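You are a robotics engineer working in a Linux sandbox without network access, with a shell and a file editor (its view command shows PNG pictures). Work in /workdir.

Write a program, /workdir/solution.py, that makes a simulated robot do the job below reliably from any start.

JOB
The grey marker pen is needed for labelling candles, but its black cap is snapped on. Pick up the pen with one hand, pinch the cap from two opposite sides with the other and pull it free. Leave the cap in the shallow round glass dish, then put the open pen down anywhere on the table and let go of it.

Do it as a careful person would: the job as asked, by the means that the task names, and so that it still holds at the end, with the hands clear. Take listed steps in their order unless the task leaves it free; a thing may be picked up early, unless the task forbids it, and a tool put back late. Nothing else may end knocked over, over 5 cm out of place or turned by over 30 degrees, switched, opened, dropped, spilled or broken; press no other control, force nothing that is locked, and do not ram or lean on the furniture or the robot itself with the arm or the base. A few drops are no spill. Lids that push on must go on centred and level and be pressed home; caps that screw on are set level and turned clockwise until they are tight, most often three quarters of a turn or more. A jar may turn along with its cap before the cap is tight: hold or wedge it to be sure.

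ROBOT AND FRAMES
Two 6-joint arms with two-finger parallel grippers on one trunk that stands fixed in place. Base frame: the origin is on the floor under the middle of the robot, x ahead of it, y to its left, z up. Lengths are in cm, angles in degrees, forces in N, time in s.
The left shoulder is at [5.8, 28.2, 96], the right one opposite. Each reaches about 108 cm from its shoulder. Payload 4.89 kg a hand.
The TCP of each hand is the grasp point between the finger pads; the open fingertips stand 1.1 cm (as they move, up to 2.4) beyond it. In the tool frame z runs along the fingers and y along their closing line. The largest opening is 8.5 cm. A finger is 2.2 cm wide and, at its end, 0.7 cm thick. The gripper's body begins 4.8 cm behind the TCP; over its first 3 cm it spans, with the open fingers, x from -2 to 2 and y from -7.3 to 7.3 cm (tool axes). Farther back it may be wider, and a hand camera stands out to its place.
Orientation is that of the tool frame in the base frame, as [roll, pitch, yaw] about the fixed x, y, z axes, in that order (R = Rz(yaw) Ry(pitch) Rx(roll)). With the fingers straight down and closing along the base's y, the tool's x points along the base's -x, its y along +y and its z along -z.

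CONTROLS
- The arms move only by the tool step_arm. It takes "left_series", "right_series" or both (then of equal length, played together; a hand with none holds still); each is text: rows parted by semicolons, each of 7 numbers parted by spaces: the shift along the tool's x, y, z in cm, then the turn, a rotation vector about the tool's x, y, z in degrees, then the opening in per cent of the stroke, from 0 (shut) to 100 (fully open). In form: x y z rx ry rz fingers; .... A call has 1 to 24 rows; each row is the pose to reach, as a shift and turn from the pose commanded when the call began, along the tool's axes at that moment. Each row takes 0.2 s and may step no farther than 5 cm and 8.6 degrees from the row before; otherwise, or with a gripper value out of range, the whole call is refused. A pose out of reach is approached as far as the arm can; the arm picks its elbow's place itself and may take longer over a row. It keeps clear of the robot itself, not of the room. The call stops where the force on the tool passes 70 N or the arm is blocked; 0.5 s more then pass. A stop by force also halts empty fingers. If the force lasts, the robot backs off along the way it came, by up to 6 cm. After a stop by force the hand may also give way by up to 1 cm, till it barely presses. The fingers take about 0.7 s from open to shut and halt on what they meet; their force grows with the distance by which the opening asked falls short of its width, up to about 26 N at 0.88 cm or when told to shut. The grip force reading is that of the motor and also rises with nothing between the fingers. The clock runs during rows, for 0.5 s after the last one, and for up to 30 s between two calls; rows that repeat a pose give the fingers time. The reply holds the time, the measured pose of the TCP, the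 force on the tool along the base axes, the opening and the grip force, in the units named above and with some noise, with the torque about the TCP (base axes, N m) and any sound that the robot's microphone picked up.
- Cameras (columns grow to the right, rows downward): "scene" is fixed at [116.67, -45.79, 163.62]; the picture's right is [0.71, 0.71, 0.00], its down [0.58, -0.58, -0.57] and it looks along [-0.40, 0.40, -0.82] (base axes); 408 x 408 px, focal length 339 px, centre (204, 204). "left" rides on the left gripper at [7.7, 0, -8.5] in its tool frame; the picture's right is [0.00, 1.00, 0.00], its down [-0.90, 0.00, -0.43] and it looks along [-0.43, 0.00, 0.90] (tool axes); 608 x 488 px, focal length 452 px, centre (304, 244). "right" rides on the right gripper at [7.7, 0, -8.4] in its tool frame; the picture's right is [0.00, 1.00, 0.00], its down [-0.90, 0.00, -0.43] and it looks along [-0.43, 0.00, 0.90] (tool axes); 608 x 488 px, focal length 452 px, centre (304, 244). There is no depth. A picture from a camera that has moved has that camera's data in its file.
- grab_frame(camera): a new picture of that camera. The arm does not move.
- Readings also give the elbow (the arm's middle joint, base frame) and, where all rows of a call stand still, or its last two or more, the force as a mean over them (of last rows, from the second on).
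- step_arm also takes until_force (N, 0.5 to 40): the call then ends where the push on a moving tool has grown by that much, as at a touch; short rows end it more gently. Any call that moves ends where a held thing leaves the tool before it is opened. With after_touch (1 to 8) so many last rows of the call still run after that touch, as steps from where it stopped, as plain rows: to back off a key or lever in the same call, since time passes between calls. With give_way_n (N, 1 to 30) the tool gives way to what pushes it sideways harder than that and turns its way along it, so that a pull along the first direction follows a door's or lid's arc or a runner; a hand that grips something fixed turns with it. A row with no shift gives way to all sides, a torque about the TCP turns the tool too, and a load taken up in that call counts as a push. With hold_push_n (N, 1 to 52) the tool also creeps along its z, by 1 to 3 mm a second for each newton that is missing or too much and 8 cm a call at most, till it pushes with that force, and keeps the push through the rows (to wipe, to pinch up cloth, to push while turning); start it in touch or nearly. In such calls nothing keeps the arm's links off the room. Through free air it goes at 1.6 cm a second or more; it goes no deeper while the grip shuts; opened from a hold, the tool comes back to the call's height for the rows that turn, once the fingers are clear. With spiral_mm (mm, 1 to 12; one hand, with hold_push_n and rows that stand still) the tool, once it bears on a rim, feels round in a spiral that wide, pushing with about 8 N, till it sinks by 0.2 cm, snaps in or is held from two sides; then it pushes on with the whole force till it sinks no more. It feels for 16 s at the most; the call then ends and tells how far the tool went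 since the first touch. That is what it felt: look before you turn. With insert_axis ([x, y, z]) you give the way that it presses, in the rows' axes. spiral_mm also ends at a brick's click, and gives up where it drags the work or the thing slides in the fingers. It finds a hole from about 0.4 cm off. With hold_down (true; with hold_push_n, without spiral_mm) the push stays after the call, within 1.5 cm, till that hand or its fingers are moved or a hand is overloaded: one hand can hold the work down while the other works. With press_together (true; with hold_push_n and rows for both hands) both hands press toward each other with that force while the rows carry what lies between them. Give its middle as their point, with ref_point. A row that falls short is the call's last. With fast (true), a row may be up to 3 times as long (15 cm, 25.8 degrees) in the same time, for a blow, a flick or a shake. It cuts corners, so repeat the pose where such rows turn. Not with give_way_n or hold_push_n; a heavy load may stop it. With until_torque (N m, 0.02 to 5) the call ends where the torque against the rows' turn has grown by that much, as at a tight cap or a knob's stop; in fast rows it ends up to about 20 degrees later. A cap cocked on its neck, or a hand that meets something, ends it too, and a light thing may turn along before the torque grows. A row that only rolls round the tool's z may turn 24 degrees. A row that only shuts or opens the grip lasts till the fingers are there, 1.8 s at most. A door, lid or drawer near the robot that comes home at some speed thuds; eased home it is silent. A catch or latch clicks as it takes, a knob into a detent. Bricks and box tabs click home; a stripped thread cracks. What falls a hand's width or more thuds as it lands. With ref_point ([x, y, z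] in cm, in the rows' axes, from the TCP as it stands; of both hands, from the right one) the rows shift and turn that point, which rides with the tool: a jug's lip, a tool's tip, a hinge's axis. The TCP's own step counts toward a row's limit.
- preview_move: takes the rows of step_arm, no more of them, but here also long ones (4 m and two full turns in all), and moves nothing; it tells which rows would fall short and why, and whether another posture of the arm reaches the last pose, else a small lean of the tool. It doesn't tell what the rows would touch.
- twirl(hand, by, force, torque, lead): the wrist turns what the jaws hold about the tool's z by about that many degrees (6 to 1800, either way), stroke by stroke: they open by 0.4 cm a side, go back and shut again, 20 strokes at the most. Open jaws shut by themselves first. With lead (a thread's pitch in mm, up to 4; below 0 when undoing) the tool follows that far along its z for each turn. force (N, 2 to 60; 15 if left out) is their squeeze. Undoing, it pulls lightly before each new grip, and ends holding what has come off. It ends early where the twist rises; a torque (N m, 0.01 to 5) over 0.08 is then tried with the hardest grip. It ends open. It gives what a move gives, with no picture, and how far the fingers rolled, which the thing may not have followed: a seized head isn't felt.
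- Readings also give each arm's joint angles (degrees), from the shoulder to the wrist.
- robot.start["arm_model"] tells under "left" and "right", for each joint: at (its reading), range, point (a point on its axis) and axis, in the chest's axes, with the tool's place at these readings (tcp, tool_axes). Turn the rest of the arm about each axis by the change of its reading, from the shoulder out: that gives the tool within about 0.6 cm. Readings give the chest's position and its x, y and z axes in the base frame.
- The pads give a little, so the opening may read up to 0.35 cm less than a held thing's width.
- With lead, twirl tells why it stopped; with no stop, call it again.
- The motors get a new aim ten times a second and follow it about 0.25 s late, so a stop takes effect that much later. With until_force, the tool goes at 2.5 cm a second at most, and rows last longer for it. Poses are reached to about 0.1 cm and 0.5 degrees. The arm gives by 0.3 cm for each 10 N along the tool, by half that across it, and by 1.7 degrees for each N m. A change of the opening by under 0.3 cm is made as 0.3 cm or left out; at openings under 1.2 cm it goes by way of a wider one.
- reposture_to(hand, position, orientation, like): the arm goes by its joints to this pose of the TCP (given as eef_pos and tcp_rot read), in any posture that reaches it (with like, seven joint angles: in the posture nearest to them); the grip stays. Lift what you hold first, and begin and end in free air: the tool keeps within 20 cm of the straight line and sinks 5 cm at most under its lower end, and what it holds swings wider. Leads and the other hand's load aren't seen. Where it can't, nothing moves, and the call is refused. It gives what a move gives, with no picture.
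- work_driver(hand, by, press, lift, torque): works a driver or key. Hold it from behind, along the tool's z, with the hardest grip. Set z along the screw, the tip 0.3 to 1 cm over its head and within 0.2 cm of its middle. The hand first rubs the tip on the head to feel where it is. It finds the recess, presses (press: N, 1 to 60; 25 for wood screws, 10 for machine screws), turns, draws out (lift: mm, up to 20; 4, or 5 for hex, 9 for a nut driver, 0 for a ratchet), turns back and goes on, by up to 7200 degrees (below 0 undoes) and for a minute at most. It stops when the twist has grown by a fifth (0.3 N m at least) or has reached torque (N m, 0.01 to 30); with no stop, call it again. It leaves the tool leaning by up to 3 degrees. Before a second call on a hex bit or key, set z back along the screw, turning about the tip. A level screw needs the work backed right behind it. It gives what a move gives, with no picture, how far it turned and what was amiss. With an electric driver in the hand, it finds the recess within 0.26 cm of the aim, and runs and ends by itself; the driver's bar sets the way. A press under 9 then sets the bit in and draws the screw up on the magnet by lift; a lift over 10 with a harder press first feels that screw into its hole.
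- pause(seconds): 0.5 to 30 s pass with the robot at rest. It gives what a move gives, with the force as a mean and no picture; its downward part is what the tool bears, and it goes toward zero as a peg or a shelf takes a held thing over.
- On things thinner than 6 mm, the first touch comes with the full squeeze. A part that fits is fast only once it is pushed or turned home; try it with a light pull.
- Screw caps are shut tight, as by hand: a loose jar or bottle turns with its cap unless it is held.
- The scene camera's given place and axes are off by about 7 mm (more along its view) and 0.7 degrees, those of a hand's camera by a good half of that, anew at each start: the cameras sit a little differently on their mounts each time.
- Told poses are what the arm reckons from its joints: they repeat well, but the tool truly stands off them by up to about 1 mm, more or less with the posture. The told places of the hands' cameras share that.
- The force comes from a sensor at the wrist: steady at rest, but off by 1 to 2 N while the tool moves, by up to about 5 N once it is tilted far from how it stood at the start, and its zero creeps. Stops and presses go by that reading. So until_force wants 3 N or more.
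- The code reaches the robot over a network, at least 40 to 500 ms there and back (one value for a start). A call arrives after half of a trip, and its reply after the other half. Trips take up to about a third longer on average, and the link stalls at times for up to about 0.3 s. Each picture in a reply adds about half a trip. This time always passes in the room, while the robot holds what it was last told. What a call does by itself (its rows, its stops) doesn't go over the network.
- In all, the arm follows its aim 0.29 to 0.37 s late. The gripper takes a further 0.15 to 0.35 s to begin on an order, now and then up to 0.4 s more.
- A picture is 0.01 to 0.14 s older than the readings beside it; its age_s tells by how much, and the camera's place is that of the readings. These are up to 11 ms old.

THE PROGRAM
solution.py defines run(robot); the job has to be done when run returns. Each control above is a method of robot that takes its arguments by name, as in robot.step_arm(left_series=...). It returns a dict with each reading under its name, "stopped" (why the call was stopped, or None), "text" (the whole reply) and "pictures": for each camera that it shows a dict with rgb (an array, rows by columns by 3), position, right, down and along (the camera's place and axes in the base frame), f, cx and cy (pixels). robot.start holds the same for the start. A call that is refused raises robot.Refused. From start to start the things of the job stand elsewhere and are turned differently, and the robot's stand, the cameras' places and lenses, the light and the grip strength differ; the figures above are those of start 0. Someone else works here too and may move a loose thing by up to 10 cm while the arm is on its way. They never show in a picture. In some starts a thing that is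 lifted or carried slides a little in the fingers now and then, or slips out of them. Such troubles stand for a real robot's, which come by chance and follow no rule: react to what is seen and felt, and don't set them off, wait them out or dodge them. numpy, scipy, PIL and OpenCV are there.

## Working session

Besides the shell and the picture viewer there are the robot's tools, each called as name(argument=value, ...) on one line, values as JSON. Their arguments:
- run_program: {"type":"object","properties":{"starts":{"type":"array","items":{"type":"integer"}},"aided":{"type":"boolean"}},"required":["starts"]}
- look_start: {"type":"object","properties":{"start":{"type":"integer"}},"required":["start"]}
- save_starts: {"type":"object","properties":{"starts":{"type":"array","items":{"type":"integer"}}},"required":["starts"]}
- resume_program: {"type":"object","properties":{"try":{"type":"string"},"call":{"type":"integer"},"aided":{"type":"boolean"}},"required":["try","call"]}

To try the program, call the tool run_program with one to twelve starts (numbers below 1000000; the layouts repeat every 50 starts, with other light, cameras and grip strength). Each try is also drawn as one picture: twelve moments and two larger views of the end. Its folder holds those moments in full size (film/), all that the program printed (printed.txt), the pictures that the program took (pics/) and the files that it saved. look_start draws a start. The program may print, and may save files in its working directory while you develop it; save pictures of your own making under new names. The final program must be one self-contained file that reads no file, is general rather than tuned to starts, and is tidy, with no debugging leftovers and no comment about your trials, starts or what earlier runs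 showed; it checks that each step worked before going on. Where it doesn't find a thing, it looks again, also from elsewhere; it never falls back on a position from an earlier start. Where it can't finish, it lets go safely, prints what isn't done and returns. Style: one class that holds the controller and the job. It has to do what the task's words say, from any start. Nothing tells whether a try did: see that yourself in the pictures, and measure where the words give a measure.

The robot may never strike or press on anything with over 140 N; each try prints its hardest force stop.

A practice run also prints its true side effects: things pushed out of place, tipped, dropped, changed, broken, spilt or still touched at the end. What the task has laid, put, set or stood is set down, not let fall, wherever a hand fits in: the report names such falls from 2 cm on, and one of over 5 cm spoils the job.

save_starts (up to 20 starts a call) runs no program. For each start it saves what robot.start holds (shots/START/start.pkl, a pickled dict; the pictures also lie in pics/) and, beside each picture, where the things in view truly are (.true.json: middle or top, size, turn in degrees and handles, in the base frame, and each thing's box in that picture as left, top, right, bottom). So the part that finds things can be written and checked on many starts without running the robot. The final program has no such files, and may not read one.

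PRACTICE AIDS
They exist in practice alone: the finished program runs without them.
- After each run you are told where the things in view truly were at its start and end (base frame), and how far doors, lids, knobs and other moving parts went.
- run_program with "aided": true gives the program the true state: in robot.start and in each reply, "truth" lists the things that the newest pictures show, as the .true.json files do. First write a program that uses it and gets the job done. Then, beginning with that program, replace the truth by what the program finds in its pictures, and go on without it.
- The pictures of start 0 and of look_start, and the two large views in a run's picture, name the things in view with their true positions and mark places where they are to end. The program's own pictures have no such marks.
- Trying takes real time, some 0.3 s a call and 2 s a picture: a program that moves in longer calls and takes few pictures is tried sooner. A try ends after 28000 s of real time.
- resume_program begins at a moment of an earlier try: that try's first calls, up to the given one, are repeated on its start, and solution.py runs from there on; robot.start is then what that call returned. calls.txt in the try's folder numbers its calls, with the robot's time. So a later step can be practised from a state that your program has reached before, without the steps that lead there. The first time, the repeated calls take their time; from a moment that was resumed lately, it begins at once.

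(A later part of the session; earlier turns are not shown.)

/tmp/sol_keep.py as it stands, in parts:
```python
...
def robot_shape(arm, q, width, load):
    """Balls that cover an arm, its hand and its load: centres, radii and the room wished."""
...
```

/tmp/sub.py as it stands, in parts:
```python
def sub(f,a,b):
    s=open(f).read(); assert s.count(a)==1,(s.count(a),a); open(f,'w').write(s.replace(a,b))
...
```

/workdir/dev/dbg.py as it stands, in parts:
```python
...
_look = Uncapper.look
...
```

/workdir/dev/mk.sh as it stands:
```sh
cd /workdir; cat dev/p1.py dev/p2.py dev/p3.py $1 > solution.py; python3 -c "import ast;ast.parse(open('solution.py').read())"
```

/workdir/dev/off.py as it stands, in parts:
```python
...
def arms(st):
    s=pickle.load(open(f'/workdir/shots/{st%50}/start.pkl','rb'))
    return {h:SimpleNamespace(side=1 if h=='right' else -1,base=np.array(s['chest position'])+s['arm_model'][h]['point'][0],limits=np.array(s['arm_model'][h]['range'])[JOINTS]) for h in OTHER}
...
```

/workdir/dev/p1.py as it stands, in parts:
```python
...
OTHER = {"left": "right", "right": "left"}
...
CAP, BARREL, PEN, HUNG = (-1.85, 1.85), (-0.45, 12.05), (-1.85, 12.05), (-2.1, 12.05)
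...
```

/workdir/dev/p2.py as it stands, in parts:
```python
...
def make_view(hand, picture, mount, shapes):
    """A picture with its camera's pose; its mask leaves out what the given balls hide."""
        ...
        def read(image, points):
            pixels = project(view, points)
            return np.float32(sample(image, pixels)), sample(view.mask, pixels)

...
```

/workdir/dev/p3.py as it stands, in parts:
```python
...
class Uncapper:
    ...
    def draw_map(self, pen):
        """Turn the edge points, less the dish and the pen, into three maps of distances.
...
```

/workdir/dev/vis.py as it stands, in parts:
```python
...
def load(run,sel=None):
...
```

```bash
cd /workdir && sed -n 431,850p dev/p3.py
```

```text
            if rival:
                total += self.crowding(hand, q, OPEN, load, rival=(rival[0], rival[1] + 7, None)) / 10
            return total + length(q - self.joints(hand)) / 50

        load = self.load[hand]
        self.swing(hand, self.cheapest(cost, [self.joints(hand)], [10] * 6, "make way")[:, 0] if load else REST)

    def fingers(self, hand, opening):
        self.opening[hand] = opening
        tcp, axes = self.pose(hand)
        self.send(hand, tcp[None], axes[None])

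    def let_go(self, hand, away=None):
        """Open a little, so that what was held settles between the fingers, then wider, and leave."""
        self.load[hand] = None
        self.fingers(hand, self.width(hand) + 0.7)
        self.fingers(hand, 2.6)
        self.shift(hand, STANDOFF * (-self.pose(hand)[1][:, 2] if away is None else away))

    # Looking -----------------------------------------------------------------------------------

    def sweep(self, hand):
        """Pictures of the table along both arcs, from other places at each survey."""
        views, phase = [], (0, 0.4, -0.4)[self.surveys % 3]
        if not self.load[hand]:
            self.fingers(hand, STROKE)
        for step, *postures in ARCS:
            for k in range(-5, 6):
                q = np.r_[(k + phase) * step, postures[k % 2]] * [1, 1, 1, 1, 1, self.arms[hand].side]
                if self.crowding(hand, q, STROKE, None) < 5:
                    self.swing(hand, q)
                    views.append(self.look(hand))
        self.make_way(hand)
        return views

    def survey(self, span=None):
        """Search the table for the dish and a part of the pen, with the empty hands if there are any.

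        Till something has been touched, it also calibrates the cameras and maps the table.
        """
        if self.holder(BARREL) and self.surveys >= 2:
            self.lay(self.holder(BARREL))
        for hand in OTHER:
            self.make_way(hand)
        hands = [hand for hand in OTHER if not self.load[hand]] or [self.holder(CAP)]
        views = [view for hand in hands for view in self.sweep(hand)]
        self.surveys += 1
        if self.untouched:
            self.first_views, self.mounts = views, calibrate(views)
            self.points = point_cloud(views)
            self.table = table_height(self.points)
        if not self.find_dish(views, (70, -60), (135, 50), 0.2) and not self.dish_stays(views):
            raise RuntimeError("the dish is not to be seen")
        if span:
            pen, score = find_part(views, (66, -55), (126, 50), self.table, span, self.novelty)
            if score < 0.62:
                raise RuntimeError(NAMES[span] + " is not to be seen")
            self.lying[span] = pen
        if self.untouched:
            self.table = (self.table + self.dish[2] - DISH_HEIGHTS[1]) / 2
            self.draw_map(self.lying[PEN])

    def find_dish(self, views, low, high, doubt=0):
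        """Note the dish's place if it shows clearly within this rectangle; gives whether it does."""
        z = self.table + DISH_HEIGHTS[1] if doubt else self.dish[2]
        dish, score = find_rim(views, low, high, z, doubt)
        if score > 0.42:
            self.dish = dish
        return score > 0.42

    def dish_stays(self, views):
        """Whether the dish is at its last place; a faint match is enough for that."""
        if self.dish is None:
            return False
        dish, score = climb(lambda centres: rim_scores(views, centres), self.dish, (0.4, 0.4, 0), 6, 150)
        return score > 0.19 and length(dish - self.dish) < 0.8

    def look_at(self, hand, pen, span, inward, distance):
        if not self.load[hand]:
            self.fingers(hand, OPEN)
        views = []
        for tcp, axes in self.plan_look(hand, pen, span, inward, distance):
            self.travel(hand, tcp, axes)
            views.append(self.look(hand))
        return views

    def inspect_lying(self, hand, span, inward):
        """Measure a lying part from near by; if it is not there, search for it from farther off."""
        for _ in range(3):
            expected = self.lying.pop(span)
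            views = self.look_at(hand, expected, span, inward, NEAR)
            pen, score = fit_pen(views, expected, span, 0.7, UP, self.table)
            if score + self.novelty(pen[None], span)[0] > 0.7 and departure(pen, expected, span) < 3:
                self.lying[span] = pen
                return pen
            views += self.look_at(hand, expected, span, inward, FAR)
            middle = stretch(expected, span).mean(0)[:2]
            pen, score = find_part(views, middle - 22, middle + 22, self.table, span, self.novelty)
            if score < 0.7:
                break
            self.lying[span] = pen
        raise RuntimeError(NAMES[span] + " is not where it was")

    def inspect_held(self, giver, inward):
        """Measure how the pen sits in one hand, with the other hand's camera."""
        load, expected, (tcp, axes) = self.load[giver], self.held_pose(giver), self.pose(giver)
        views = self.look_at(OTHER[giver], expected, load.span, inward, NEAR)
        pads = tcp + axes[:, 2] * (fingertip(2 * PEN_RADIUS) - 0.8)
        guesses = (expected, best_swing(views, expected, load.span, pads, axes[:, 1]))
        fits = [fit_pen(views, guess, load.span, 0.6, axes[:, 1]) for guess in guesses]
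        pen, score = max(fits, key=lambda fit: fit[1])
        if score > 0.4:
            self.hold(giver, pen, load.span, load.grip._replace(spot=dot(pads - pen[:3], heading(*pen[3:]))))
        if score < 0.55 or departure(pen, expected, load.span) > 4:
            raise RuntimeError("the pen does not sit in the %s hand as it did" % giver)
        return pen

    def inspect_dish(self, hand):
        """Measure the dish's place, following it if it has been moved; gives the last views."""
        for distance in (NEAR, FAR, NEAR):
            place, bearing = self.dish, yaw_dip(self.dish - self.arms[hand].base)[0]
            views = self.look_at(hand, np.r_[place, bearing, 0], (-4, 4), 1, distance)
            if self.dish_stays(views):
                return views
            self.find_dish(views, place[:2] - 17, place[:2] + 17)
        self.survey()
        raise RuntimeError("the dish has been moved")

    def hover(self, hand, plan):
        """Go to the first of some poses planned for the dish, see that it is still there, and give the rest."""
        poses = plan()
        self.travel(hand, *poses[0])
        if not self.dish_stays([self.look(hand)]):
            self.inspect_dish(hand)
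            poses = plan()
            self.travel(hand, *poses[0])
        return poses[1:]

    def sight_seat(self, hand):
        """Where the hand must go to seat its cap, as its camera shows cap and pen; it cannot tell their heights."""
        view, (tcp, axes) = self.look(hand), self.pose(hand)
        for each, load in self.load.items():
            shift = best_shift(view, self.held_pose(each), load.span, axes[:, 1], (1.5, 0.5), 0.03)
            load.at += shift @ self.pose(each)[1]
        return tcp + self.held_pose(OTHER[hand])[:3] - self.held_pose(hand)[:3]

    # Handling ----------------------------------------------------------------------------------

    def pinch(self, hand, tcp, axes):
        """Close in on a grip from the standoff, or down to the table, and shut the fingers."""
        opening, self.untouched = self.opening[hand], False
        self.straight(hand, tcp - 2.2 * axes[:, 2], axes)
        if self.straight(hand, tcp, axes, 0.3, until_force=5):
            self.shift(hand, 0.08 * UP)
        if length(self.pose(hand)[0] - tcp) < 0.85:
            self.fingers(hand, 0)
            if 0.6 < self.width(hand) < 1.7:
                return
        self.fingers(hand, opening)
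        self.straight(hand, tcp - STANDOFF * axes[:, 2], axes)
        raise RuntimeError("the %s hand has missed its grip" % hand)

    def pick(self, hand, span, wish):
        pen, other = self.inspect_lying(hand, span, wish.inward), OTHER[hand]
        grip, tcp, axes, _ = self.plan_grip(hand, pen, wish, self.shape(other, self.load[other]), True)
        self.travel(hand, tcp - STANDOFF * axes[:, 2], axes)
        self.fingers(hand, SNUG)
        if length(best_shift(self.look(hand), pen, span, heading(pen[3] + 90, 0), (3.5, 3.5), 0.08)) > 0.9:
            raise RuntimeError(NAMES[span] + " has been moved")
        self.pinch(hand, tcp, axes)
        self.hold(hand, self.lying.pop(span), span, grip)
        self.shift(hand, 5 * UP, 1.0)

    def fetch(self, span, options):
        """Pick a part up with the best of these hands and grips; early ones and untried ones are preferred."""
        if span not in self.lying:
            self.survey(span)
        plans = []
        for rank, (hand, wish) in enumerate(options):
            with contextlib.suppress(RuntimeError):
                resting = robot_shape(self.arms[OTHER[hand]], REST, STROKE, None)
                _, tcp, axes, cost = self.plan_grip(hand, self.lying[span], wish, resting, True)
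                plans.append((cost + 8 * np.sqrt(rank) + 5 * self.misses[hand, wish], hand, wish, tcp, axes))
        if not plans:
            self.misses[span] += 1
            if self.misses[span] % 2:
                self.inspect_lying(next(hand for hand, _ in options), span, 1)
            else:
                del self.lying[span]
            raise RuntimeError(NAMES[span] + " is out of reach")
        _, hand, wish, tcp, axes = min(plans, key=lambda plan: plan[0])
        self.misses[hand, wish] += 1
        if self.load[hand]:
            self.pass_on(hand, self.clear_grip(self.load[hand].grip))
        arm = self.arms[hand]
        self.make_way(OTHER[hand], robot_shape(arm, inverse(arm, tcp, axes)[0], STROKE, None))
        self.pick(hand, span, wish)
        self.misses.clear()

    def present(self, giver, wish):
        """Hold the pen out for the other hand's grip; gives the pen's pose, and that hand's."""
        self.travel(giver, *self.plan_handover(giver, wish))
        pen = self.inspect_held(giver, wish.inward)
        return pen, *self.plan_grip(OTHER[giver], pen, wish, self.shape(giver), False)[1:3]

    def join(self, giver, wish):
        """Grip the pen with the other hand too."""
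        taker = OTHER[giver]
        pen, tcp, axes = self.present(giver, wish)
        self.travel(taker, tcp - STANDOFF * axes[:, 2], axes)
        self.pinch(taker, tcp, axes)
        self.hold(taker, pen, self.load[giver].span, wish)

    def pass_on(self, giver, wish):
        self.join(giver, wish)
        self.let_go(giver)
        self.swing(giver, REST)

    @staticmethod
    def clear_grip(*taken):
        """A grip on the barrel that is clear of these."""
        return next(grip for grip in (MIDDLE_GRIP, FRONT_GRIP, REAR_GRIP)
                    if all(abs(grip.spot - other.spot) > 3 for other in taken))

    def regrip(self, hand, wish):
        """Pass the pen to and fro till this hand holds it with this grip."""
        while not self.holds(hand, wish):
            holder = self.holder(PEN, HUNG, BARREL)
            now = self.load[holder].grip
            if holder == hand:
                self.pass_on(holder, self.clear_grip(now, wish))
            else:
                self.pass_on(holder, wish if abs(now.spot - wish.spot) > 3 else FRONT_GRIP)

    def set_down(self, hand, tcp, axes):
        """Lower the load from the standoff above this pose till it touches, and let go."""
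        self.straight(hand, tcp + UP, axes, 1.5)
        touched = self.straight(hand, tcp - 2.5 * UP, axes, 0.25, until_force=3)
        if not touched:
            self.straight(hand, tcp + STANDOFF * UP, axes)
            raise RuntimeError("there is nothing under the %s hand" % hand)
        self.shift(hand, 0.1 * UP)
        self.note_fall(hand, self.load[hand].span)
        self.let_go(hand, UP)

    def lay(self, hand):
        self.swing(OTHER[hand], REST)
        tcp, axes = self.plan_laying(hand)
        self.travel(hand, tcp + STANDOFF * UP, axes)
        self.set_down(hand, tcp, axes)

    def reaches_dish(self, hand, load):
        try:
            self.plan_placing(hand, load, 14)
        except RuntimeError:
            return False
        return True

    def place_cap(self, hand):
        """Set the cap down in the dish; gives views from the way back."""
        self.set_down(hand, *self.hover(hand, lambda: self.plan_placing(hand, self.load[hand], 20))[0])
        return self.inspect_dish(hand)

    def thread(self, hand, axis):
        """Try to slide the cap over the pen's neck, up to its seat; gives whether it got there.

        A dry run comes first: it must meet nothing, and push neither part back in the fingers.
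        """
        self.straight(hand, self.sight_seat(hand) - 3 * axis, None, 0.8)
        seat = self.sight_seat(hand)
        self.straight(hand, seat - 2.8 * axis, None, 0.8)
        if self.straight(hand, seat - 0.15 * axis, None, 0.15, until_force=4):
            return False
        self.straight(hand, seat - 3 * axis, None, 0.5)
        if length(self.sight_seat(hand) - seat) > 0.25:
            return False
        touched = self.straight(hand, seat + 0.9 * axis, None, 0.15, until_force=4)
        return touched and abs(dot(self.pose(hand)[0] - seat, axis)) < 0.5

    def hang_cap(self, hand):
        """Slide the cap back over the nib, trying higher and lower if need be, and leave it there unsnapped."""
        holder = OTHER[hand]
        if length(self.held_pose(hand)[:3] - self.held_pose(holder)[:3]) > PULL + 1:
            pen, tcp, axes = self.present(holder, self.load[hand].grip)
            self.travel(hand, tcp - PULL * heading(*pen[3:]), axes)
        axis = heading(*self.held_pose(holder)[3:])
        across = np.cross(axis, self.pose(hand)[1][:, 1]) @ self.pose(holder)[1]
        for rise in np.diff([0, 0, 1, -1, 2, -2, 0, 3, -3, 4, -4, 5, -5, 0]):
            self.load[holder].at += 0.25 * rise * across
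            if self.thread(hand, axis):
                self.shift(hand, -0.6 * axis, 0.3)
                self.shift(hand, 0.4 * axis, 0.3)
                self.load[holder].span = HUNG
                self.let_go(hand)
                self.swing(hand, REST)
                return
            self.shift(hand, -3 * axis, 0.8)
        self.shift(hand, -4 * axis)
        raise RuntimeError("the cap does not go over the nib")

    def tip_cap(self):
        """Carry the loose cap to the dish on the nib and let it slide off; gives views from the way back."""
        self.regrip("right", END_GRIP)
        for tcp, axes in self.hover("right", lambda: self.plan_tipping("right")):
            self.straight("right", tcp, axes, 0.8)
        self.load["right"].span = BARREL
        back, views = heading(*self.held_pose("right")[3:]), []
        for way in (4 * back, 3 * back + 2 * UP):
            self.shift("right", way)
            views.append(self.look("right"))
        return views

    # The job -----------------------------------------------------------------------------------

    def uncap(self):
        """Pick the pen up, pinch the cap with the other hand and pull it free.

        For a dish within the fingers' reach the right hand gets the cap, else the pen's rear end.
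        """
        if self.holder(CAP, BARREL) or BARREL in self.lying:
            return
        if not self.holder(PEN) and PEN not in self.lying:
            self.survey(PEN)
        level = np.zeros(5)
        near = self.reaches_dish("right", as_load(level, CAP, CAP_GRIP, *grip_pose(level, CAP_GRIP, 0)))
        holder, puller = ("left", "right") if near else ("right", "left")
        if not self.holder(PEN):
            options = [(holder, REAR_GRIP), (puller, TIP_GRIP), (puller, REAR_GRIP), (holder, TIP_GRIP)]
            options.insert(1 if self.untouched else 0, (holder, MIDDLE_GRIP._replace(inward=-1)))
            self.fetch(PEN, options + [(puller, MIDDLE_GRIP)])
        if not (near and self.holds("left", MIDDLE_GRIP)):
            self.regrip("left", REAR_GRIP if near else TIP_GRIP)
        self.join("left", CAP_GRIP if near else END_GRIP)
        self.shift(puller, -PULL * heading(*self.held_pose(puller)[3:]), 0.4)
        self.note_parting()

    def fetch_barrel(self):
        if not self.holder(BARREL):
            grips = (MIDDLE_GRIP, MIDDLE_GRIP._replace(inward=-1), REAR_GRIP)
            self.fetch(BARREL, [(hand, grip) for hand in OTHER if not self.load[hand] for grip in grips])

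    def in_dish(self, cap):
        return length(stretch(cap, CAP)[:, :2] - self.dish[:2]).max() < DISH_RADII[1] and cap[2] < self.table + 3

    def shows_cap_in_dish(self, views):
        cap, score = find_part(views, self.dish[:2] - 7, self.dish[:2] + 7, self.table, CAP, self.novelty)
        return score > 0.6 and self.in_dish(cap) and self.dish_stays(views)

    def deliver_cap(self):
        """Leave the cap in the dish. One beyond the fingers' reach gets it from the tip of the pen."""
        if not self.holder(CAP, HUNG):
            if CAP not in self.lying:
                self.survey(CAP)
                if self.in_dish(self.lying[CAP]):
                    return
            hands = sorted(OTHER, key=lambda hand: (bool(self.load[hand]), hand == "left"))
            grips = (CAP_GRIP, CAP_GRIP._replace(spot=-CAP_GRIP.spot, inward=-1))
            self.fetch(CAP, [(hand, grip) for hand in hands for grip in grips])
        hand = self.holder(CAP)
        if hand and self.reaches_dish(hand, self.load[hand]):
            views = self.place_cap(hand)
        else:
            if hand:
                self.fetch_barrel()
                self.hang_cap(hand)
            hand, views = "right", self.tip_cap()
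        self.lying.pop(CAP, None)
        if not self.shows_cap_in_dish(views) and not self.shows_cap_in_dish(self.inspect_dish(hand)):
            raise RuntimeError("the cap is not to be seen in the dish")

    def put_pen_down(self):
        """Lay the open pen on the table and see that it stays there. Held from behind, it would not lie flat."""
        self.fetch_barrel()
        if self.holds("right", END_GRIP):
            self.pass_on("right", MIDDLE_GRIP)
        hand = self.holder(BARREL)
        self.lay(hand)
        inward = np.sign(dot(heading(*self.lying[BARREL][3:]), self.pose(hand)[1][:, 0]))
        if self.inspect_lying(hand, BARREL, int(inward))[2] > self.table + 1.5:
            raise RuntimeError("the open pen does not lie on the table")
        self.swing(hand, REST)

    def regroup(self):
        """After a setback, leave the pen to one hand and get both hands into free air."""
        if all(load and load.span != CAP for load in self.load.values()):
            self.let_go("right")
        for hand, load in self.load.items():
            if self.crowding(hand, self.joints(hand), self.width(hand), load) >= BLOCKED:
                self.shift(hand, 2 * UP - 4 * self.pose(hand)[1][:, 2], 1.0)

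    def give_up(self):
        """Lay down what is held, withdraw, and say what is not done."""
        for hand in 3 * list(OTHER):
            with contextlib.suppress(RuntimeError, self.robot.Refused):
                self.regroup()
                if self.load[hand]:
                    self.lay(hand)
                self.swing(hand, REST)
        print("Not done: " + "; ".join(lack for lack, _ in self.steps) + ".")

    def work(self):
        """Take the steps in turn; after a setback, take the step again from how things then are."""
        setbacks = 0
        while self.steps and setbacks < 25 and self.surveys < 7:
            try:
                self.steps[0][1]()
                self.steps.pop(0)
            except (RuntimeError, self.robot.Refused) as setback:
                print("Setback: %s." % setback)
                setbacks += 1
                with contextlib.suppress(RuntimeError, self.robot.Refused):
                    self.regroup()
        if self.steps:
            self.give_up()


def run(robot):
    Uncapper(robot).work()
```

```bash
cd /workdir && cat dev/dbg.py; echo ------; cat dev/sim.py; echo -----; cat dev/lg.sh dev/lg2.sh dev/sum.sh; cat /tmp/sub.py; echo ----; cat /tmp/t9.py
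```

```text
import pickle, time, traceback
np.set_printoptions(precision=2, suppress=True, linewidth=170)
LOG = open('log.txt', 'w', buffering=1); FITS = []; _print = print
def log(*a): _print(*a, file=LOG)
def print(*a): _print(*a); log('!!', *a)
class Spy:
    def __init__(s, robot): s.r = robot; s.start = robot.start; s.Refused = robot.Refused; s.T = {}; s.n = 0; s.t = 0; s.seen = {}
    def grab_frame(s, **k):
        r = s.r.grab_frame(**k); s.n += 1
        for t in r.get('truth', []):
            if t['name'] not in ('marker pen', 'marker cap', 'glass dish'): continue
            c = np.array(t['centre']); old = s.T.get(t['name'])
            if old is None or length(old - c) > .25:
                log('      truth', s.n, t['name'], c, t.get('yaw'), t.get('tilt')); s.T[t['name']] = c
            s.seen[t['name']] = (s.n, c, t.get('yaw'), t.get('tilt'))
        return r
    def __getattr__(s, name):
        def call(**k):
            r = getattr(s.r, name)(**k); s.n += 1; s.t = r['time_s']; h = 'left' if 'left_series' in k else 'right'
            extra = [l[:110] for l in r['text'].split('\n') if not l.startswith(('left_', 'right_', 'chest', 'time_s', 'stopped')) and 'joints allow' not in l]
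            if r['stopped'] or extra: log('    >>', s.n, h, str(r['stopped'])[:70], extra, r[h + '_eef_pos'], 'F', r[h + '_contact_force'], 'w', r['left_gripper_width'], r['right_gripper_width'])
            return r
        return call
STOP = [None]; RESUME = []; STATES = {}; ACT = [None]
def save(s):
    d = {k: v for k, v in s.__dict__.items() if k not in ('robot', 'reading', 'steps', 'points', 'distances', 'bare', 'inland', 'load', 'misses')}
    d['load'] = {h: l and dict(l.__dict__, grip=tuple(l.grip)) for h, l in s.load.items()}; d['left_steps'] = len(s.steps)
    STATES[s.robot.n] = pickle.dumps(d); pickle.dump(STATES, open('states.pkl', 'wb'))
def restore(u, run, n, maprun=None):
    d = pickle.loads(pickle.load(open('/workdir/runs/%s/states.pkl' % run, 'rb'))[n]); u.steps = u.steps[-d.pop('left_steps'):]
    d['load'] = {h: l and SimpleNamespace(**dict(l, grip=Grip(*l['grip']))) for h, l in d['load'].items()}; u.__dict__.update(d)
    p = pickle.load(open('/workdir/runs/%s/map%d.pkl' % (maprun or run, u.surveys), 'rb'))[0]; u.points = p.astype(float); u.draw_map(np.zeros(5), PEN); u.robot.n = n
def trace(name):
    f = getattr(Uncapper, name)
    def g(s, *a, **k):
        log('[%d t=%.0f] %s' % (s.robot.n, s.robot.t, name), *[NAMES.get(x, x) if not isinstance(x, Grip) else x.spot for x in a if isinstance(x, (str, int, tuple))]); save(s)
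        if name == STOP[0]: raise SystemExit
        r = f(s, *a, **k); save(s)
        if name == 'survey':
            log('  table %.2f' % s.table, 'dish', s.dish); pickle.dump((s.points.astype(np.float32),), open('map%d.pkl' % s.surveys, 'wb'))
        if name in ('pinch',): log('  w', s.width('left'), s.width('right'), 'F', s.reading['left_contact_force'], s.reading['right_contact_force'])
        return r
    setattr(Uncapper, name, g)
for n in 'survey pick join pinch set_down place_cap hang_cap thread tip_cap lay regroup give_up inspect_dish'.split():
    if hasattr(Uncapper, n): trace(n)
_ch = Uncapper.cheapest
def cheapest(cost, starts, spread, what, most=BLOCKED):
    c = _ch(cost, starts, spread, what, 1e9); v = cost(*c)[0]
    if len(c) < 12 and not what.startswith('look') or v > 12: log('  plan', what, c[:, 0] if len(c) < 12 else '', 'cost %.1f' % v)
    if v >= most: raise RuntimeError("there is no room or reach to " + what)
    return c
Uncapper.cheapest = staticmethod(cheapest)
_look = Uncapper.look
def look(s, hand):
    v = _look(s, hand); v.n = s.robot.n; v.mount = s.mounts[hand].copy(); v.q = {h: (s.joints(h), s.width(h)) for h in OTHER}; return v
Uncapper.look = look
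DEPTH = [0]
def errors(pen, span):
    T = SPY[0].seen; out = ''
    if pen is None: return out
    ax = heading(*pen[3:])
    for name, at in (('marker pen', 5.8), ('marker cap', span[0] - CAP[0])):
        if name in T and T[name][0] > SPY[0].n - 4 and span != (CAP if name == 'marker pen' else BARREL):
            e = pen[:3] + at * ax - T[name][1]
            out += ' | %s al %.2f ac %.2f' % (name[7:], e @ ax, length(e - ax * (e @ ax)))
            if name == 'marker pen' or span == CAP: out += ' yaw %.0f dip %.0f' % ((pen[3] - T[name][2] + 90 + 180) % 360 - 180, pen[4] - 90 + T[name][3])
    return out
def shown(f):
    def g(*a, **k):
        DEPTH[0] += 1
        try: r = f(*a, **k)
        finally: DEPTH[0] -= 1
        if not DEPTH[0]:
            span = a[2] if f.__name__ == "fit_pen" else a[4]
            log('  ', f.__name__, r[0], '%.2f' % r[1], errors(r[0], span) if f.__name__ != 'find_rim' else '')
            FITS.append((f.__name__, [(v.n, v.hand, v.mount if hasattr(v, 'mount') else None, v.q) for v in a[0]], a[1:5], r, dict(SPY[0].seen)))
            pickle.dump(FITS, open('fits.pkl', 'wb'))
        return r
    return g
find_rim, find_part, fit_pen = shown(find_rim), shown(find_part), shown(fit_pen)
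SPY = []
_run = run
def run(robot):
    spy = Spy(robot); SPY.append(spy); t0 = time.process_time()
    try:
        if RESUME:
            spy.start = dict(pickle.load(open('/workdir/shots/%d/start.pkl' % (int(RESUME[0].split('start')[1]) % 50), 'rb')), **robot.start)
            u = Uncapper(spy); restore(u, *RESUME); (ACT[0] or Uncapper.work)(u)
        else: _run(spy)
    except SystemExit: pass
    except Exception: (log(traceback.format_exc()), _print('CRASH'))
    spy.grab_frame(camera='scene'); print('end calls %d t %.0f cpu %.0f' % (spy.n, spy.t, time.process_time() - t0))
_sight = Uncapper.sight_seat
def sight_seat(s, hand):
    old = s.pose(hand)[0] + s.held_pose(OTHER[hand])[:3] - s.held_pose(hand)[:3]; r = _sight(s, hand); log('   sight', r, 'moved', (r - old) @ turned('ZY', *s.held_pose(hand)[3:])); return r
Uncapper.sight_seat = sight_seat
_bs = best_shift
def best_shift(view, pen, span, across, reach, step):
    r = _bs(view, pen, span, across, reach, step)
    if step > .05: log('   glance', r)
    return r
_ds = Uncapper.dish_stays
def dish_stays(s, views):
    r = _ds(s, views); log('   stays', len(views), r, s.dish is not None and '%.2f' % climb(lambda c: rim_scores(views, c), s.dish, (0.4, 0.4, 0), 6, 150)[1]); return r
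Uncapper.dish_stays = dish_stays
_ih = Uncapper.inspect_held
def inspect_held(s, giver, inward):
    old = s.held_pose(giver)
    try: return _ih(s, giver, inward)
    finally:
        d = departure(old, s.held_pose(giver), s.load[giver].span) if s.load[giver] else 0
        if d > .7: log('!! slid %.1f' % d, (s.held_pose(giver) - old))
Uncapper.inspect_held = inspect_held
------
exec(open('/workdir/dev/off.py').read()); exec(open('/workdir/dev/p3.py').read())
class Fake:
    """kinematic stand-in: plays rows exactly"""
    class Refused(Exception): pass
    def __init__(s,st):
        s.start=pickle.load(open(f'/workdir/shots/{st%50}/start.pkl','rb')); s.r=dict(s.start); s.A=arms(st); s.log=[]
    def step_arm(s,**k):
        h='left' if 'left_series' in k else 'right'; rows=np.array([[float(x) for x in r.split()] for r in k[h+'_series'].split(';')])
        assert len(rows)<=24,len(rows)
        p=np.array(s.r[h+'_eef_pos']); R=Rotation.from_euler('xyz',s.r[h+'_tcp_rot'],degrees=True).as_matrix()
        P=p+rows[:,:3]@R.T; Rs=R@Rotation.from_rotvec(rows[:,3:6],degrees=True).as_matrix()
        assert length(np.diff(np.r_[[p],P],axis=0)).max()<5
        Q=np.r_[[R],Rs]; assert np.degrees(Rotation.from_matrix(Q[1:]@Q[:-1].transpose(0,2,1)).magnitude()).max()<8.6
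        q,sl=inverse(s.A[h],P,Rs); s.log+=[(h,x) for x in q]
        s.r=dict(s.r); s.r[h+'_eef_pos']=P[-1]; s.r[h+'_tcp_rot']=Rotation.from_matrix(Rs[-1]).as_euler('xyz',degrees=True)
        s.r[h+'_joint angles']=np.insert(q[-1],2,0); s.r[h+'_gripper_width']=max(1.0,rows[-1,6]*.085); s.r['text']=''; s.r['stopped']='touch' if k.get('until_force') in (3,4) else None
        return s.r
def offline(run):
    st=int(run.split('start')[1]); m,P=pickle.load(open(f'/workdir/dev/c_{run}.pkl','rb')); T=truth(st)
    u=Uncapper(Fake(st)); u.points=P; u.table=76.; u.dish=T['glass dish']+[0,0,.55]; u.lying[PEN]=np.r_[T['marker pen']+[0,5.8,0],-90,0]; u.draw_map(u.lying[PEN],PEN); u.T=T
    u.swing('left',REST); u.swing('right',REST)
    return u
def verbose():
    global fit_pen,find_rim,find_part,project,best_shift,best_swing; best_swing=lambda v,p,*a:p; best_shift=lambda *a:np.zeros(3); Uncapper.dish_stays=lambda s,v:True
    ch=Uncapper.cheapest
    def cheapest(cost,starts,spread,what,most=BLOCKED):
        t=time.time(); c=ch(cost,starts,spread,what,1e9); v=cost(*c)[0]
        if len(c)<12 or v>12: print('  ',what,c[:,0] if len(c)<12 else '','cost %.2f'%v,'%.1fs'%(time.time()-t),flush=True)
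        if v>=most: raise RuntimeError(what)
        return c
    Uncapper.cheapest=staticmethod(cheapest)
    Uncapper.look=lambda s,h:None
    fit_pen=lambda v,p,s,sp,n:(p,1); project=lambda v,p:p
    find_rim=lambda v,lo,hi,z,d:(np.r_[(np.array(lo)+hi)/2,z],1)
    Uncapper.sight_seat=lambda s,h:s.pose(h)[0]+s.held_pose(OTHER[h])[:3]-s.held_pose(h)[:3]; Uncapper.thread=lambda s,h,a:(s.straight(h,s.sight_seat(h)),True)[1]
    find_part=lambda v,lo,hi,z,sp,b:(np.r_[(np.array(lo)+hi)/2,z[0],0,0],1)
def frommap(run,n=1):
    st=int(run.split('start')[1]); T=truth(st); u=Uncapper(Fake(st)); p=pickle.load(open(f'/workdir/runs/{run}/map{n}.pkl','rb'))[0]; u.points=p.astype(float)
    u.table=76.; u.dish=T['glass dish']+[0,0,.55]; u.lying[PEN]=np.r_[T['marker pen']+[0,5.8,0],-90,0]; u.T=T; u.draw_map(u.lying[PEN],PEN)
    u.swing('left',REST); u.swing('right',REST); return u
-----
# compact log: sh dev/lg.sh RUN...
for r in "$@"; do echo "== $r"; grep -v "take hold\|pass the pen\|^  w \|truth.*marker pen\|find_part.*pen al.*dip\|  table " /workdir/runs/$r/log.txt | sed 's/stopped in row \([0-9]*\) ([a-z ]*): the force on the tool changed[a-z ]*/touch/; s/  */ /g' | cut -c1-${W:-150} | head -${N:-70}; done
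# sh dev/lg2.sh RUN FROMCALL NLINES
grep -v "take hold\|  table \|glance\|set the cap\|find_rim\|regroup\|^  w " /workdir/runs/$1/log.txt | sed 's/stopped in row \([0-9]*\) ([a-z ]*): /r\1 /; s/  */ /g; s/the force on the tool changed[a-z ]*/touch/; s/the held thing left the tool[a-z; ]*/LEFT/' | awk -v n=$2 '/^\[/{split(substr($1,2),a," "); if (a[1]+0>=n) on=1} on' | awk '!/truth.*marker cap/ || ENVIRON["CAP"]' | cut -c1-${W:-150} | head -$3
# one-screen summary of runs
for r in "$@"; do d=/workdir/runs/$r; echo "== $r"; grep -h "^!!\|left the tool\|leant\|Traceback\|Error\|heard: [a-z, ]*\(thud\|snap\)" $d/log.txt | sed 's/stopped in row \([0-9]*\) ([a-z ]*): /r\1 /; s/  */ /g' | cut -c1-150 | head -${N:-14}; grep -h "truth.*marker cap" $d/log.txt | tail -1 | sed 's/  */ /g'; done
def sub(f,a,b):
    s=open(f).read(); assert s.count(a)==1,(s.count(a),a); open(f,'w').write(s.replace(a,b))
P1,P2,P3='/workdir/dev/p1.py','/workdir/dev/p2.py','/workdir/dev/p3.py'
----
exec(open('dev/sim.py').read()); verbose(); Uncapper.shows_cap_in_dish=lambda s,v:True
pp=Uncapper.plan_path
def p2(s,hand,goal):
    t0=time.time(); q=pp(s,hand,goal); c,r,w=robot_shape(s.arms[hand],q,max(s.width(hand),s.opening[hand]),s.load[hand]); g=(s.read_map(s.distances,c)-r).min(1)
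    t=forward(s.arms[hand],q)[0]; arc=np.r_[0,np.cumsum(length(np.diff(t,axis=0)))]; mid=(arc>6)&(arc<arc[-1]-6)
    if arc[-1]>1 and os.environ.get('PATHS'): print('     path',hand,'load' if s.load[hand] else '','len %.0f zmax %.0f gap ends %.1f %.1f min %.1f mid %.1f  %.1fs'%(arc[-1],t[:,2].max(),g[0],g[-1],g.min(),g[mid].min() if mid.any() else -9,time.time()-t0))
    return q
for run in sys.argv[1:]:
    u=frommap(run); Uncapper.plan_path=p2; print(run,u.dish)
    try:
        for _,f in u.steps: f()
    except RuntimeError as e: print('FAIL',e)
    Uncapper.plan_path=pp
```

```bash
cd /workdir && cat dev/off.py | head -40; grep -h "heard" runs/03[5-9]*/log.txt | sed 's/.*\(heard[^]]*\).*/\1/' | cut -c1-80 | sort | uniq -c | sort -rn | head -20; grep -h ">>" runs/03[5-9]*/log.txt | sed 's/^ *>> [0-9]* [a-z]* //; s/\[[-0-9., ]*\].*//; s/[0-9]\+/N/g' | cut -c1-170 | sort | uniq -c | sort -rn | head -20
```

```text
import glob,json,pickle,time,sys,os
exec(open('/workdir/dev/p1.py').read()); exec(open('/workdir/dev/p2.py').read())
np.set_printoptions(precision=2,suppress=True,linewidth=170)
def arms(st):
    s=pickle.load(open(f'/workdir/shots/{st%50}/start.pkl','rb'))
    return {h:SimpleNamespace(side=1 if h=='right' else -1,base=np.array(s['chest position'])+s['arm_model'][h]['point'][0],limits=np.array(s['arm_model'][h]['range'])[JOINTS]) for h in OTHER}
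def loadv(f,A,mounts=None,width=8.5):
    j=json.load(open(f[:-4]+'.json')); j['rgb']=cv2.imread(f)[...,::-1].copy(); h=f.split('_')[-1][:-4]
    R=np.column_stack([j['right'],j['down'],j['along']])@CAMERA_AXES.T; p=np.array(j['position'])-R@CAMERA_AT
    v=make_view(h,j,mounts[h] if mounts else np.zeros(6),[robot_shape(A[h],inverse(A[h],p,R)[0],width,None)]); v.rgb=j['rgb']; v.name=os.path.basename(f); return v
def pics(run): return [f for f in sorted(glob.glob(f'/workdir/runs/{run}/pics/*.png')) if '/000_' not in f and 'scene' not in f]
def truth(st):
    T={}
    for c in ['scene','left','right']:
        for t in json.load(open(f'/workdir/shots/{st%50}/pics/000_{c}.true.json'))['things']: T[t['name']]=np.array(t['centre'])
    return T
def survey(run,n=44):
    st=int(run.split('start')[1]); A=arms(st); V=[loadv(f,A) for f in pics(run)[:n]]; c=f'/workdir/dev/c_{run}.pkl'
    if not os.path.exists(c):
        t=time.time(); m=calibrate(V); t1=time.time(); P=point_cloud(V); print('times',t1-t,time.time()-t1); pickle.dump((m,P),open(c,'wb'))
    m,P=pickle.load(open(c,'rb'))
    for v in V: remount(v,m[v.hand])
    return st,A,V,m,P
def hpic(P,k=6):
    H=np.zeros((85*k,140*k),np.float32); ij=((P[:,:2]-MAP_LOW[:2])*k).astype(int); ok=(ij>=0).all(1)&(ij<H.shape).all(1)
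    np.maximum.at(H,(ij[ok,0],ij[ok,1]),P[ok,2]); H=cv2.dilate(H,np.ones((2,2)))
    im=cv2.applyColorMap(np.clip((H-73)*8.5,0,255).astype(np.uint8),cv2.COLORMAP_TURBO); im[H==0]=0
    return im[::-1,::-1].copy()
     11 heard: pop'
      7 heard: thud'
      1 heard: pop, thud'
     11 None ['heard: pop'] 
     10 stopped in row N (left hand): the force on the tool changed by as much 
      9 stopped in row N (right hand): the force on the tool changed by as muc 
      3 stopped in row N (left hand): the held thing left the tool; the comman ['heard: thud'] 
      2 stopped in row N (right hand): the held thing left the tool; the comma ['heard: thud'] 
      2 stopped in row N (left hand): the held thing left the tool; the comman 
      2 stopped in row N (left hand): the held thing left the tool; the comma ['heard: thud'] 
      2 stopped in row N (left hand): the force on the tool changed by as muc 
      1 stopped in row N (right hand): the held thing left the tool; the comm ['heard: pop, thud'] 
      1 stopped in row N (right hand): the force on the tool changed by as mu 
      1 stopped in row N (left hand): the held thing left the tool; the comma 
```

```bash
cd /workdir && python3 - <<'E'
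exec(open('/tmp/sub.py').read())
D='/workdir/dev/dbg.py'; S='/workdir/dev/sim.py'
sub(D,"'inland', 'load', 'misses')","'inland', 'load', 'misses', 'first_views')")
sub(D,"""p = pickle.load(open('/workdir/runs/%s/map%d.pkl' % (maprun or run, u.surveys), 'rb'))[0]; u.points = p.astype(float); u.draw_map(np.zeros(5), PEN); u.robot.n = n""",
"""m = pickle.load(open('/workdir/runs/%s/map1.pkl' % (maprun or run), 'rb')); u.points = m[0].astype(float); u.draw_map(m[1] if len(m) > 1 else np.zeros(5)); u.robot.n = n; u.untouched = False
    if len(m) > 2:
        for num, hand, mount, q in m[2]:
            f = '/workdir/runs/%s/pics/%03d_%s' % (maprun or run, num, hand); j = json.load(open(f + '.json')); j['rgb'] = cv2.imread(f + '.png')[..., ::-1].copy()
            v = make_view(hand, j, u.mounts[hand], [robot_shape(u.arms[h], *q[h], None) for h in OTHER]); v.n = num; v.q = q; v.mount = mount; u.first_views.append(v)""")
sub(D,"import pickle, time, traceback","import pickle, time, traceback, json")
sub(D,"""pickle.dump((s.points.astype(np.float32),), open('map%d.pkl' % s.surveys, 'wb'))""","""s.untouched and pickle.dump((s.points.astype(np.float32), s.lying[PEN], [(v.pic, v.hand, v.mount, v.q) for v in s.first_views]), open('map1.pkl', 'wb'))""")
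sub(D,"v = _look(s, hand); v.n = s.robot.n;","v = _look(s, hand); PICS[0] += 1; v.pic = PICS[0]; v.n = s.robot.n;")
sub(D,"DEPTH = [0]","DEPTH = [0]; PICS = [0]")
sub(S,"u.draw_map(u.lying[PEN],PEN); u.T=T\n","u.draw_map(u.lying[PEN]); u.T=T\n")
sub(S,"u.T=T; u.draw_map(u.lying[PEN],PEN)","u.T=T; u.draw_map(u.lying[PEN])")
sub(S,"fit_pen=lambda v,p,s,sp,n:(p,1)","Uncapper.novelty=lambda s,p,sp:np.zeros(len(p)); fit_pen=lambda v,p,*a:(p,1)")
sub(S,"(np.r_[(np.array(lo)+hi)/2,z[0],0,0],1)","(np.r_[(np.array(lo)+hi)/2,z,0,0],1)")
E
ls runs/038_start24/pics | head -8; ls runs/038_start24/pics | wc -l; cat dev/fits.py; PATHS=1 python3 /tmp/t9.py 035_start24 034_start4 2>&1 | cut -c1-150
```

```text
000_left.json
000_left.png
000_right.json
000_right.png
000_scene.json
000_scene.png
006_left.json
006_left.png
304
exec(open('/workdir/dev/off.py').read())
def fits(run):
    st=int(run.split('start')[1]); A=arms(st); out=[]
    for name,vs,args,res,seen in pickle.load(open(f'/workdir/runs/{run}/fits.pkl','rb')):
        out.append(SimpleNamespace(run=run,name=name,vs=vs,args=args,res=res,seen=seen,A=A,n=vs[-1][0]))
    return out
def views(F):
    V=[]
    for n,h,m,q in F.vs:
        grabs=[int(l.split()[0]) for l in open(f'/workdir/runs/{F.run}/calls.txt') if 'grab' in l]
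        f=[p for p in sorted(glob.glob(f'/workdir/runs/{F.run}/pics/*.png'),key=lambda p:int(p.split('/')[-1].split('_')[0])) if '/000_' not in p][grabs.index(n)]
        j=json.load(open(f[:-4]+'.json')); j['rgb']=cv2.imread(f)[...,::-1].copy()
        v=make_view(h,j,m,[robot_shape(F.A[k],*q[k],None) for k in OTHER]); v.rgb=j['rgb']; v.n=n; V.append(v)
    return V
def true_pose(F,span):
    T=F.seen; p=T.get('marker pen'); c=T.get('marker cap')
    p=p if p and p[0]>F.n-4 else None; c=c if c and c[0]>F.n-4 else None
    if span==CAP: return None if c is None else np.r_[c[1],c[2]-90,90-c[3]]
    if p is None: return None
    if span==PEN and c: ax=unit(p[1]-c[1]); ax=heading(yaw_dip(ax)[0],(yaw_dip(ax)[1]+90-p[3])/2)
    elif span==PEN: ax=heading(F.res[0][3],90-p[3])
    else: ax=heading(p[2]-90 if abs((p[2]-90-F.res[0][3]+180)%360-180)<4 else F.res[0][3],90-p[3])
    return np.r_[p[1]-5.8*ax,yaw_dip(ax)]
def overlay(v,pens,span,k=2,mask=True):
    im=cv2.resize(v.rgb[...,::-1],None,fx=k,fy=k,interpolation=cv2.INTER_CUBIC)
    if mask:
        cs,_=cv2.findContours(cv2.resize(v.mask,None,fx=k,fy=k,interpolation=cv2.INTER_NEAREST),cv2.RETR_LIST,cv2.CHAIN_APPROX_NONE); cv2.drawContours(im,cs,-1,(255,0,255),1)
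    for pen,col in pens:
        if pen is None: continue
        ax=heading(*pen[3:])
        for a,b in ((span[0],min(1.85,span[1])),(1.85,span[1])):
            P=pen[:3]+np.array([a,b])[:,None]*ax; side=unit(np.cross(ax,P[0]-v.at))*0.55
            px=(project(v,np.array([P[0]+side,P[1]+side,P[1]-side,P[0]-side]))+.5)*k-.5
            cv2.polylines(im,[np.int32(px*16)],True,col,1,cv2.LINE_AA,4)
    return im
035_start24 [110.   -29.9   77.25]
   set the cap in the dish [109.37 -31.04 -69.26  57.1   64.77] cost 6.03 1.3s
   take hold [-37.1    0.13  -3.53  -0.02] cost 4.03 0.3s
   take hold [-21.79  -0.35 -10.6   -0.26] cost 10.22 0.3s
   take hold [32.84 -0.21  1.01 -0.05] cost 4.55 0.3s
   take hold [-17.32   0.1    3.39  -0.02] cost 2.71 0.3s
   take hold [20.62 -0.19  6.28 -0.06] cost 3.40 0.3s
   take hold [18.63 -0.38 -4.87 -0.16] cost 8.96 0.3s
   look closely [-53.58  21.24  20.05  11.27  -9.5 ] cost 7.31 0.7s
     path left  len 65 zmax 114 gap ends 29.4 4.9 min 4.9 mid 11.5  2.8s
     path left  len 12 zmax 96 gap ends 4.9 6.3 min 4.9 mid -9.0  2.6s
   take hold [-37.09   0.12  -3.19  -0.02] cost 3.53 0.3s
     path left  len 7 zmax 96 gap ends 6.3 3.2 min 3.2 mid -9.0  2.7s
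   pass the pen [ 87.96  10.78  79.68  43.19   0.67 -30.53   0.26] cost 6.65 2.5s
     path left load len 35 zmax 95 gap ends 3.7 5.4 min 3.7 mid 6.9  3.2s
   look closely [-29.49  25.41  40.84  11.28   2.31] cost 5.25 0.7s
     path right  len 70 zmax 114 gap ends 21.6 5.6 min 5.6 mid 8.7  4.0s
     path right  len 12 zmax 90 gap ends 5.6 7.2 min 5.6 mid 7.7  4.0s
   take hold [ 5.36 -0.    0.02  0.  ] cost 0.79 0.3s
     path right  len 5 zmax 90 gap ends 7.2 4.0 min 4.0 mid -9.0  0.0s
   set the cap in the dish [109.96 -30.55  25.92  11.95 -18.9 ] cost 5.92 1.6s
   set the cap in the dish [109.96 -30.55  25.92  11.95 -18.9 ] cost 5.92 1.5s
     path right load len 64 zmax 102 gap ends 4.3 1.0 min 1.0 mid 2.3  4.4s
   look closely [ 3.38 21.86 26.86 12.86  1.71] cost 4.34 0.7s
     path right  len 16 zmax 92 gap ends 1.0 1.5 min 1.0 mid 3.4  3.9s
     path right  len 14 zmax 94 gap ends 1.5 3.3 min 1.5 mid 6.8  3.9s
     path right  len 50 zmax 114 gap ends 3.3 21.6 min 3.3 mid 8.0  3.7s
   lay the open pen down [85.42  9.65 67.82 -0.    0.  ] cost 1.53 1.1s
     path left load len 8 zmax 85 gap ends 5.4 10.4 min 5.4 mid -9.0  3.1s
   look closely [26.01 25.09 30.1  11.05  3.08] cost 3.13 0.6s
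     path left  len 8 zmax 88 gap ends 9.1 3.8 min 3.8 mid -9.0  0.0s
     path left  len 14 zmax 90 gap ends 3.8 6.0 min 3.8 mid 9.5  2.5s
     path left  len 44 zmax 114 gap ends 6.0 29.4 min 5.9 mid 5.9  0.0s
034_start4 [122.3  -15.7   77.25]
   set the cap in the dish [112.51 -19.59 -45.3   42.16  76.66] cost 207.53 1.2s
   take hold [-41.24   0.13   6.53  -0.03] cost 4.39 0.3s
   take hold [-32.24   1.73  23.89  -0.75] cost 48.10 0.3s
   take hold [25.17 -0.21  5.52 -0.02] cost 3.62 0.3s
   take hold [-36.46   0.13  -2.94  -0.02] cost 3.70 0.3s
   take hold [ 56.6   -0.45 -26.39  -1.68] cost 199.40 0.3s
   take hold [25.31 -0.81  9.71 -0.09] cost 14.08 0.3s
   look closely [-38.75  24.58  34.16  11.46  -6.91] cost 4.45 0.6s
     path right  len 68 zmax 114 gap ends 28.8 2.3 min 2.3 mid 7.8  2.8s
     path right  len 19 zmax 98 gap ends 2.3 5.3 min 2.3 mid 7.9  2.7s
   take hold [-40.82   0.13   6.76  -0.03] cost 3.85 0.3s
     path right  len 7 zmax 96 gap ends 5.3 4.1 min 3.7 mid -9.0  0.0s
   pass the pen [ 90.65  27.83  85.78 -91.76  -1.99  71.17  -5.08] cost 7.40 2.5s
     path right load len 23 zmax 94 gap ends 4.5 3.3 min 3.3 mid 6.4  3.4s
   look closely [21.17 24.94 38.81 10.99  4.35] cost 4.42 0.7s
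     path left  len 36 zmax 114 gap ends 34.4 10.6 min 10.6 mid 13.9  0.0s
     path left  len 14 zmax 96 gap ends 10.6 13.2 min 7.7 mid 8.7  0.0s
   take hold [-3.52 -0.    0.06  0.  ] cost 1.15 0.3s
     path left  len 20 zmax 98 gap ends 13.2 15.2 min 11.8 mid 11.8  3.9s
     path right  len 75 zmax 114 gap ends 7.4 28.8 min 7.4 mid 10.6  3.9s
   pass the pen [  95.33   22.36   93.54 -129.19   -6.72   19.67   -8.47] cost 7.75 2.5s
     path left load len 10 zmax 95 gap ends 9.2 13.0 min 9.2 mid -9.0  3.2s
   look closely [-20.5   24.56  41.31  11.11   0.9 ] cost 4.76 0.6s
     path right  len 72 zmax 114 gap ends 28.8 22.3 min 15.6 mid 15.6  0.0s
     path right  len 10 zmax 106 gap ends 22.3 20.4 min 19.6 mid -9.0  0.0s
   take hold [-9.44  0.   -0.11 -0.  ] cost 0.89 0.3s
     path right  len 17 zmax 106 gap ends 20.4 5.1 min 5.1 mid 14.4  3.7s
   set the cap in the dish [ 92.32  -3.02 -24.15 -16.82 -45.86] cost 2250.98 1.4s
     path left  len 42 zmax 114 gap ends 18.3 34.4 min 18.3 mid 18.9  0.0s
   tip the cap into the dish [122.57 -15.79  16.78   3.8    4.87  29.92  41.91   0.44] cost 8.50 1.6s
     path right load len 48 zmax 103 gap ends 3.0 1.6 min 1.6 mid 4.6  3.2s
   pass the pen [  95.78   27.59   94.49 -145.33   -4.69   11.01    9.17] cost 9.97 2.3s
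     path right load len 54 zmax 103 gap ends 2.8 2.8 min 2.8 mid 5.4  3.2s
   look closely [35.24 22.91 -4.1  10.73  3.06] cost 8.94 0.7s
     path left  len 36 zmax 114 gap ends 34.4 21.7 min 21.7 mid 22.3  0.0s
     path left  len 15 zmax 108 gap ends 21.7 17.3 min 15.9 mid 15.9  0.0s
   take hold [12.11 -0.    0.07  0.  ] cost 1.28 0.3s
     path left  len 13 zmax 103 gap ends 17.3 21.4 min 15.8 mid 16.0  0.0s
     path right  len 71 zmax 114 gap ends 6.4 28.8 min 6.4 mid 16.7  3.7s
   lay the open pen down [  96.07   30.6  -120.06    0.      0.  ] cost 1.16 1.1s
     path left load len 13 zmax 97 gap ends 16.6 10.3 min 10.3 mid 13.4  3.3s
   look closely [32.27 23.05 20.72 10.82  5.31] cost 4.48 0.6s
     path left  len 11 zmax 89 gap ends 9.2 6.8 min 6.8 mid -9.0  0.0s
     path left  len 12 zmax 89 gap ends 6.8 9.0 min 6.8 mid -9.0  2.5s
     path left  len 43 zmax 114 gap ends 9.0 34.4 min 8.5 mid 8.5  0.0s
```

```bash
cd /workdir && python3 - <<'E'
exec(open('/tmp/sub.py').read())
D='/workdir/dev/dbg.py'
sub(D,"""f = '/workdir/runs/%s/pics/%03d_%s' % (maprun or run, num, hand); j""","""f = [p for p in sorted(glob.glob('/workdir/runs/%s/pics/*.png' % (maprun or run)), key=lambda p: int(p.split('/')[-1].split('_')[0])) if '/000_' not in p][num - 1][:-4]; j""")
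sub(D,"traceback, json","traceback, json, glob")
E
sh dev/mk.sh dev/dbg.py
```

```text
(no output)
```

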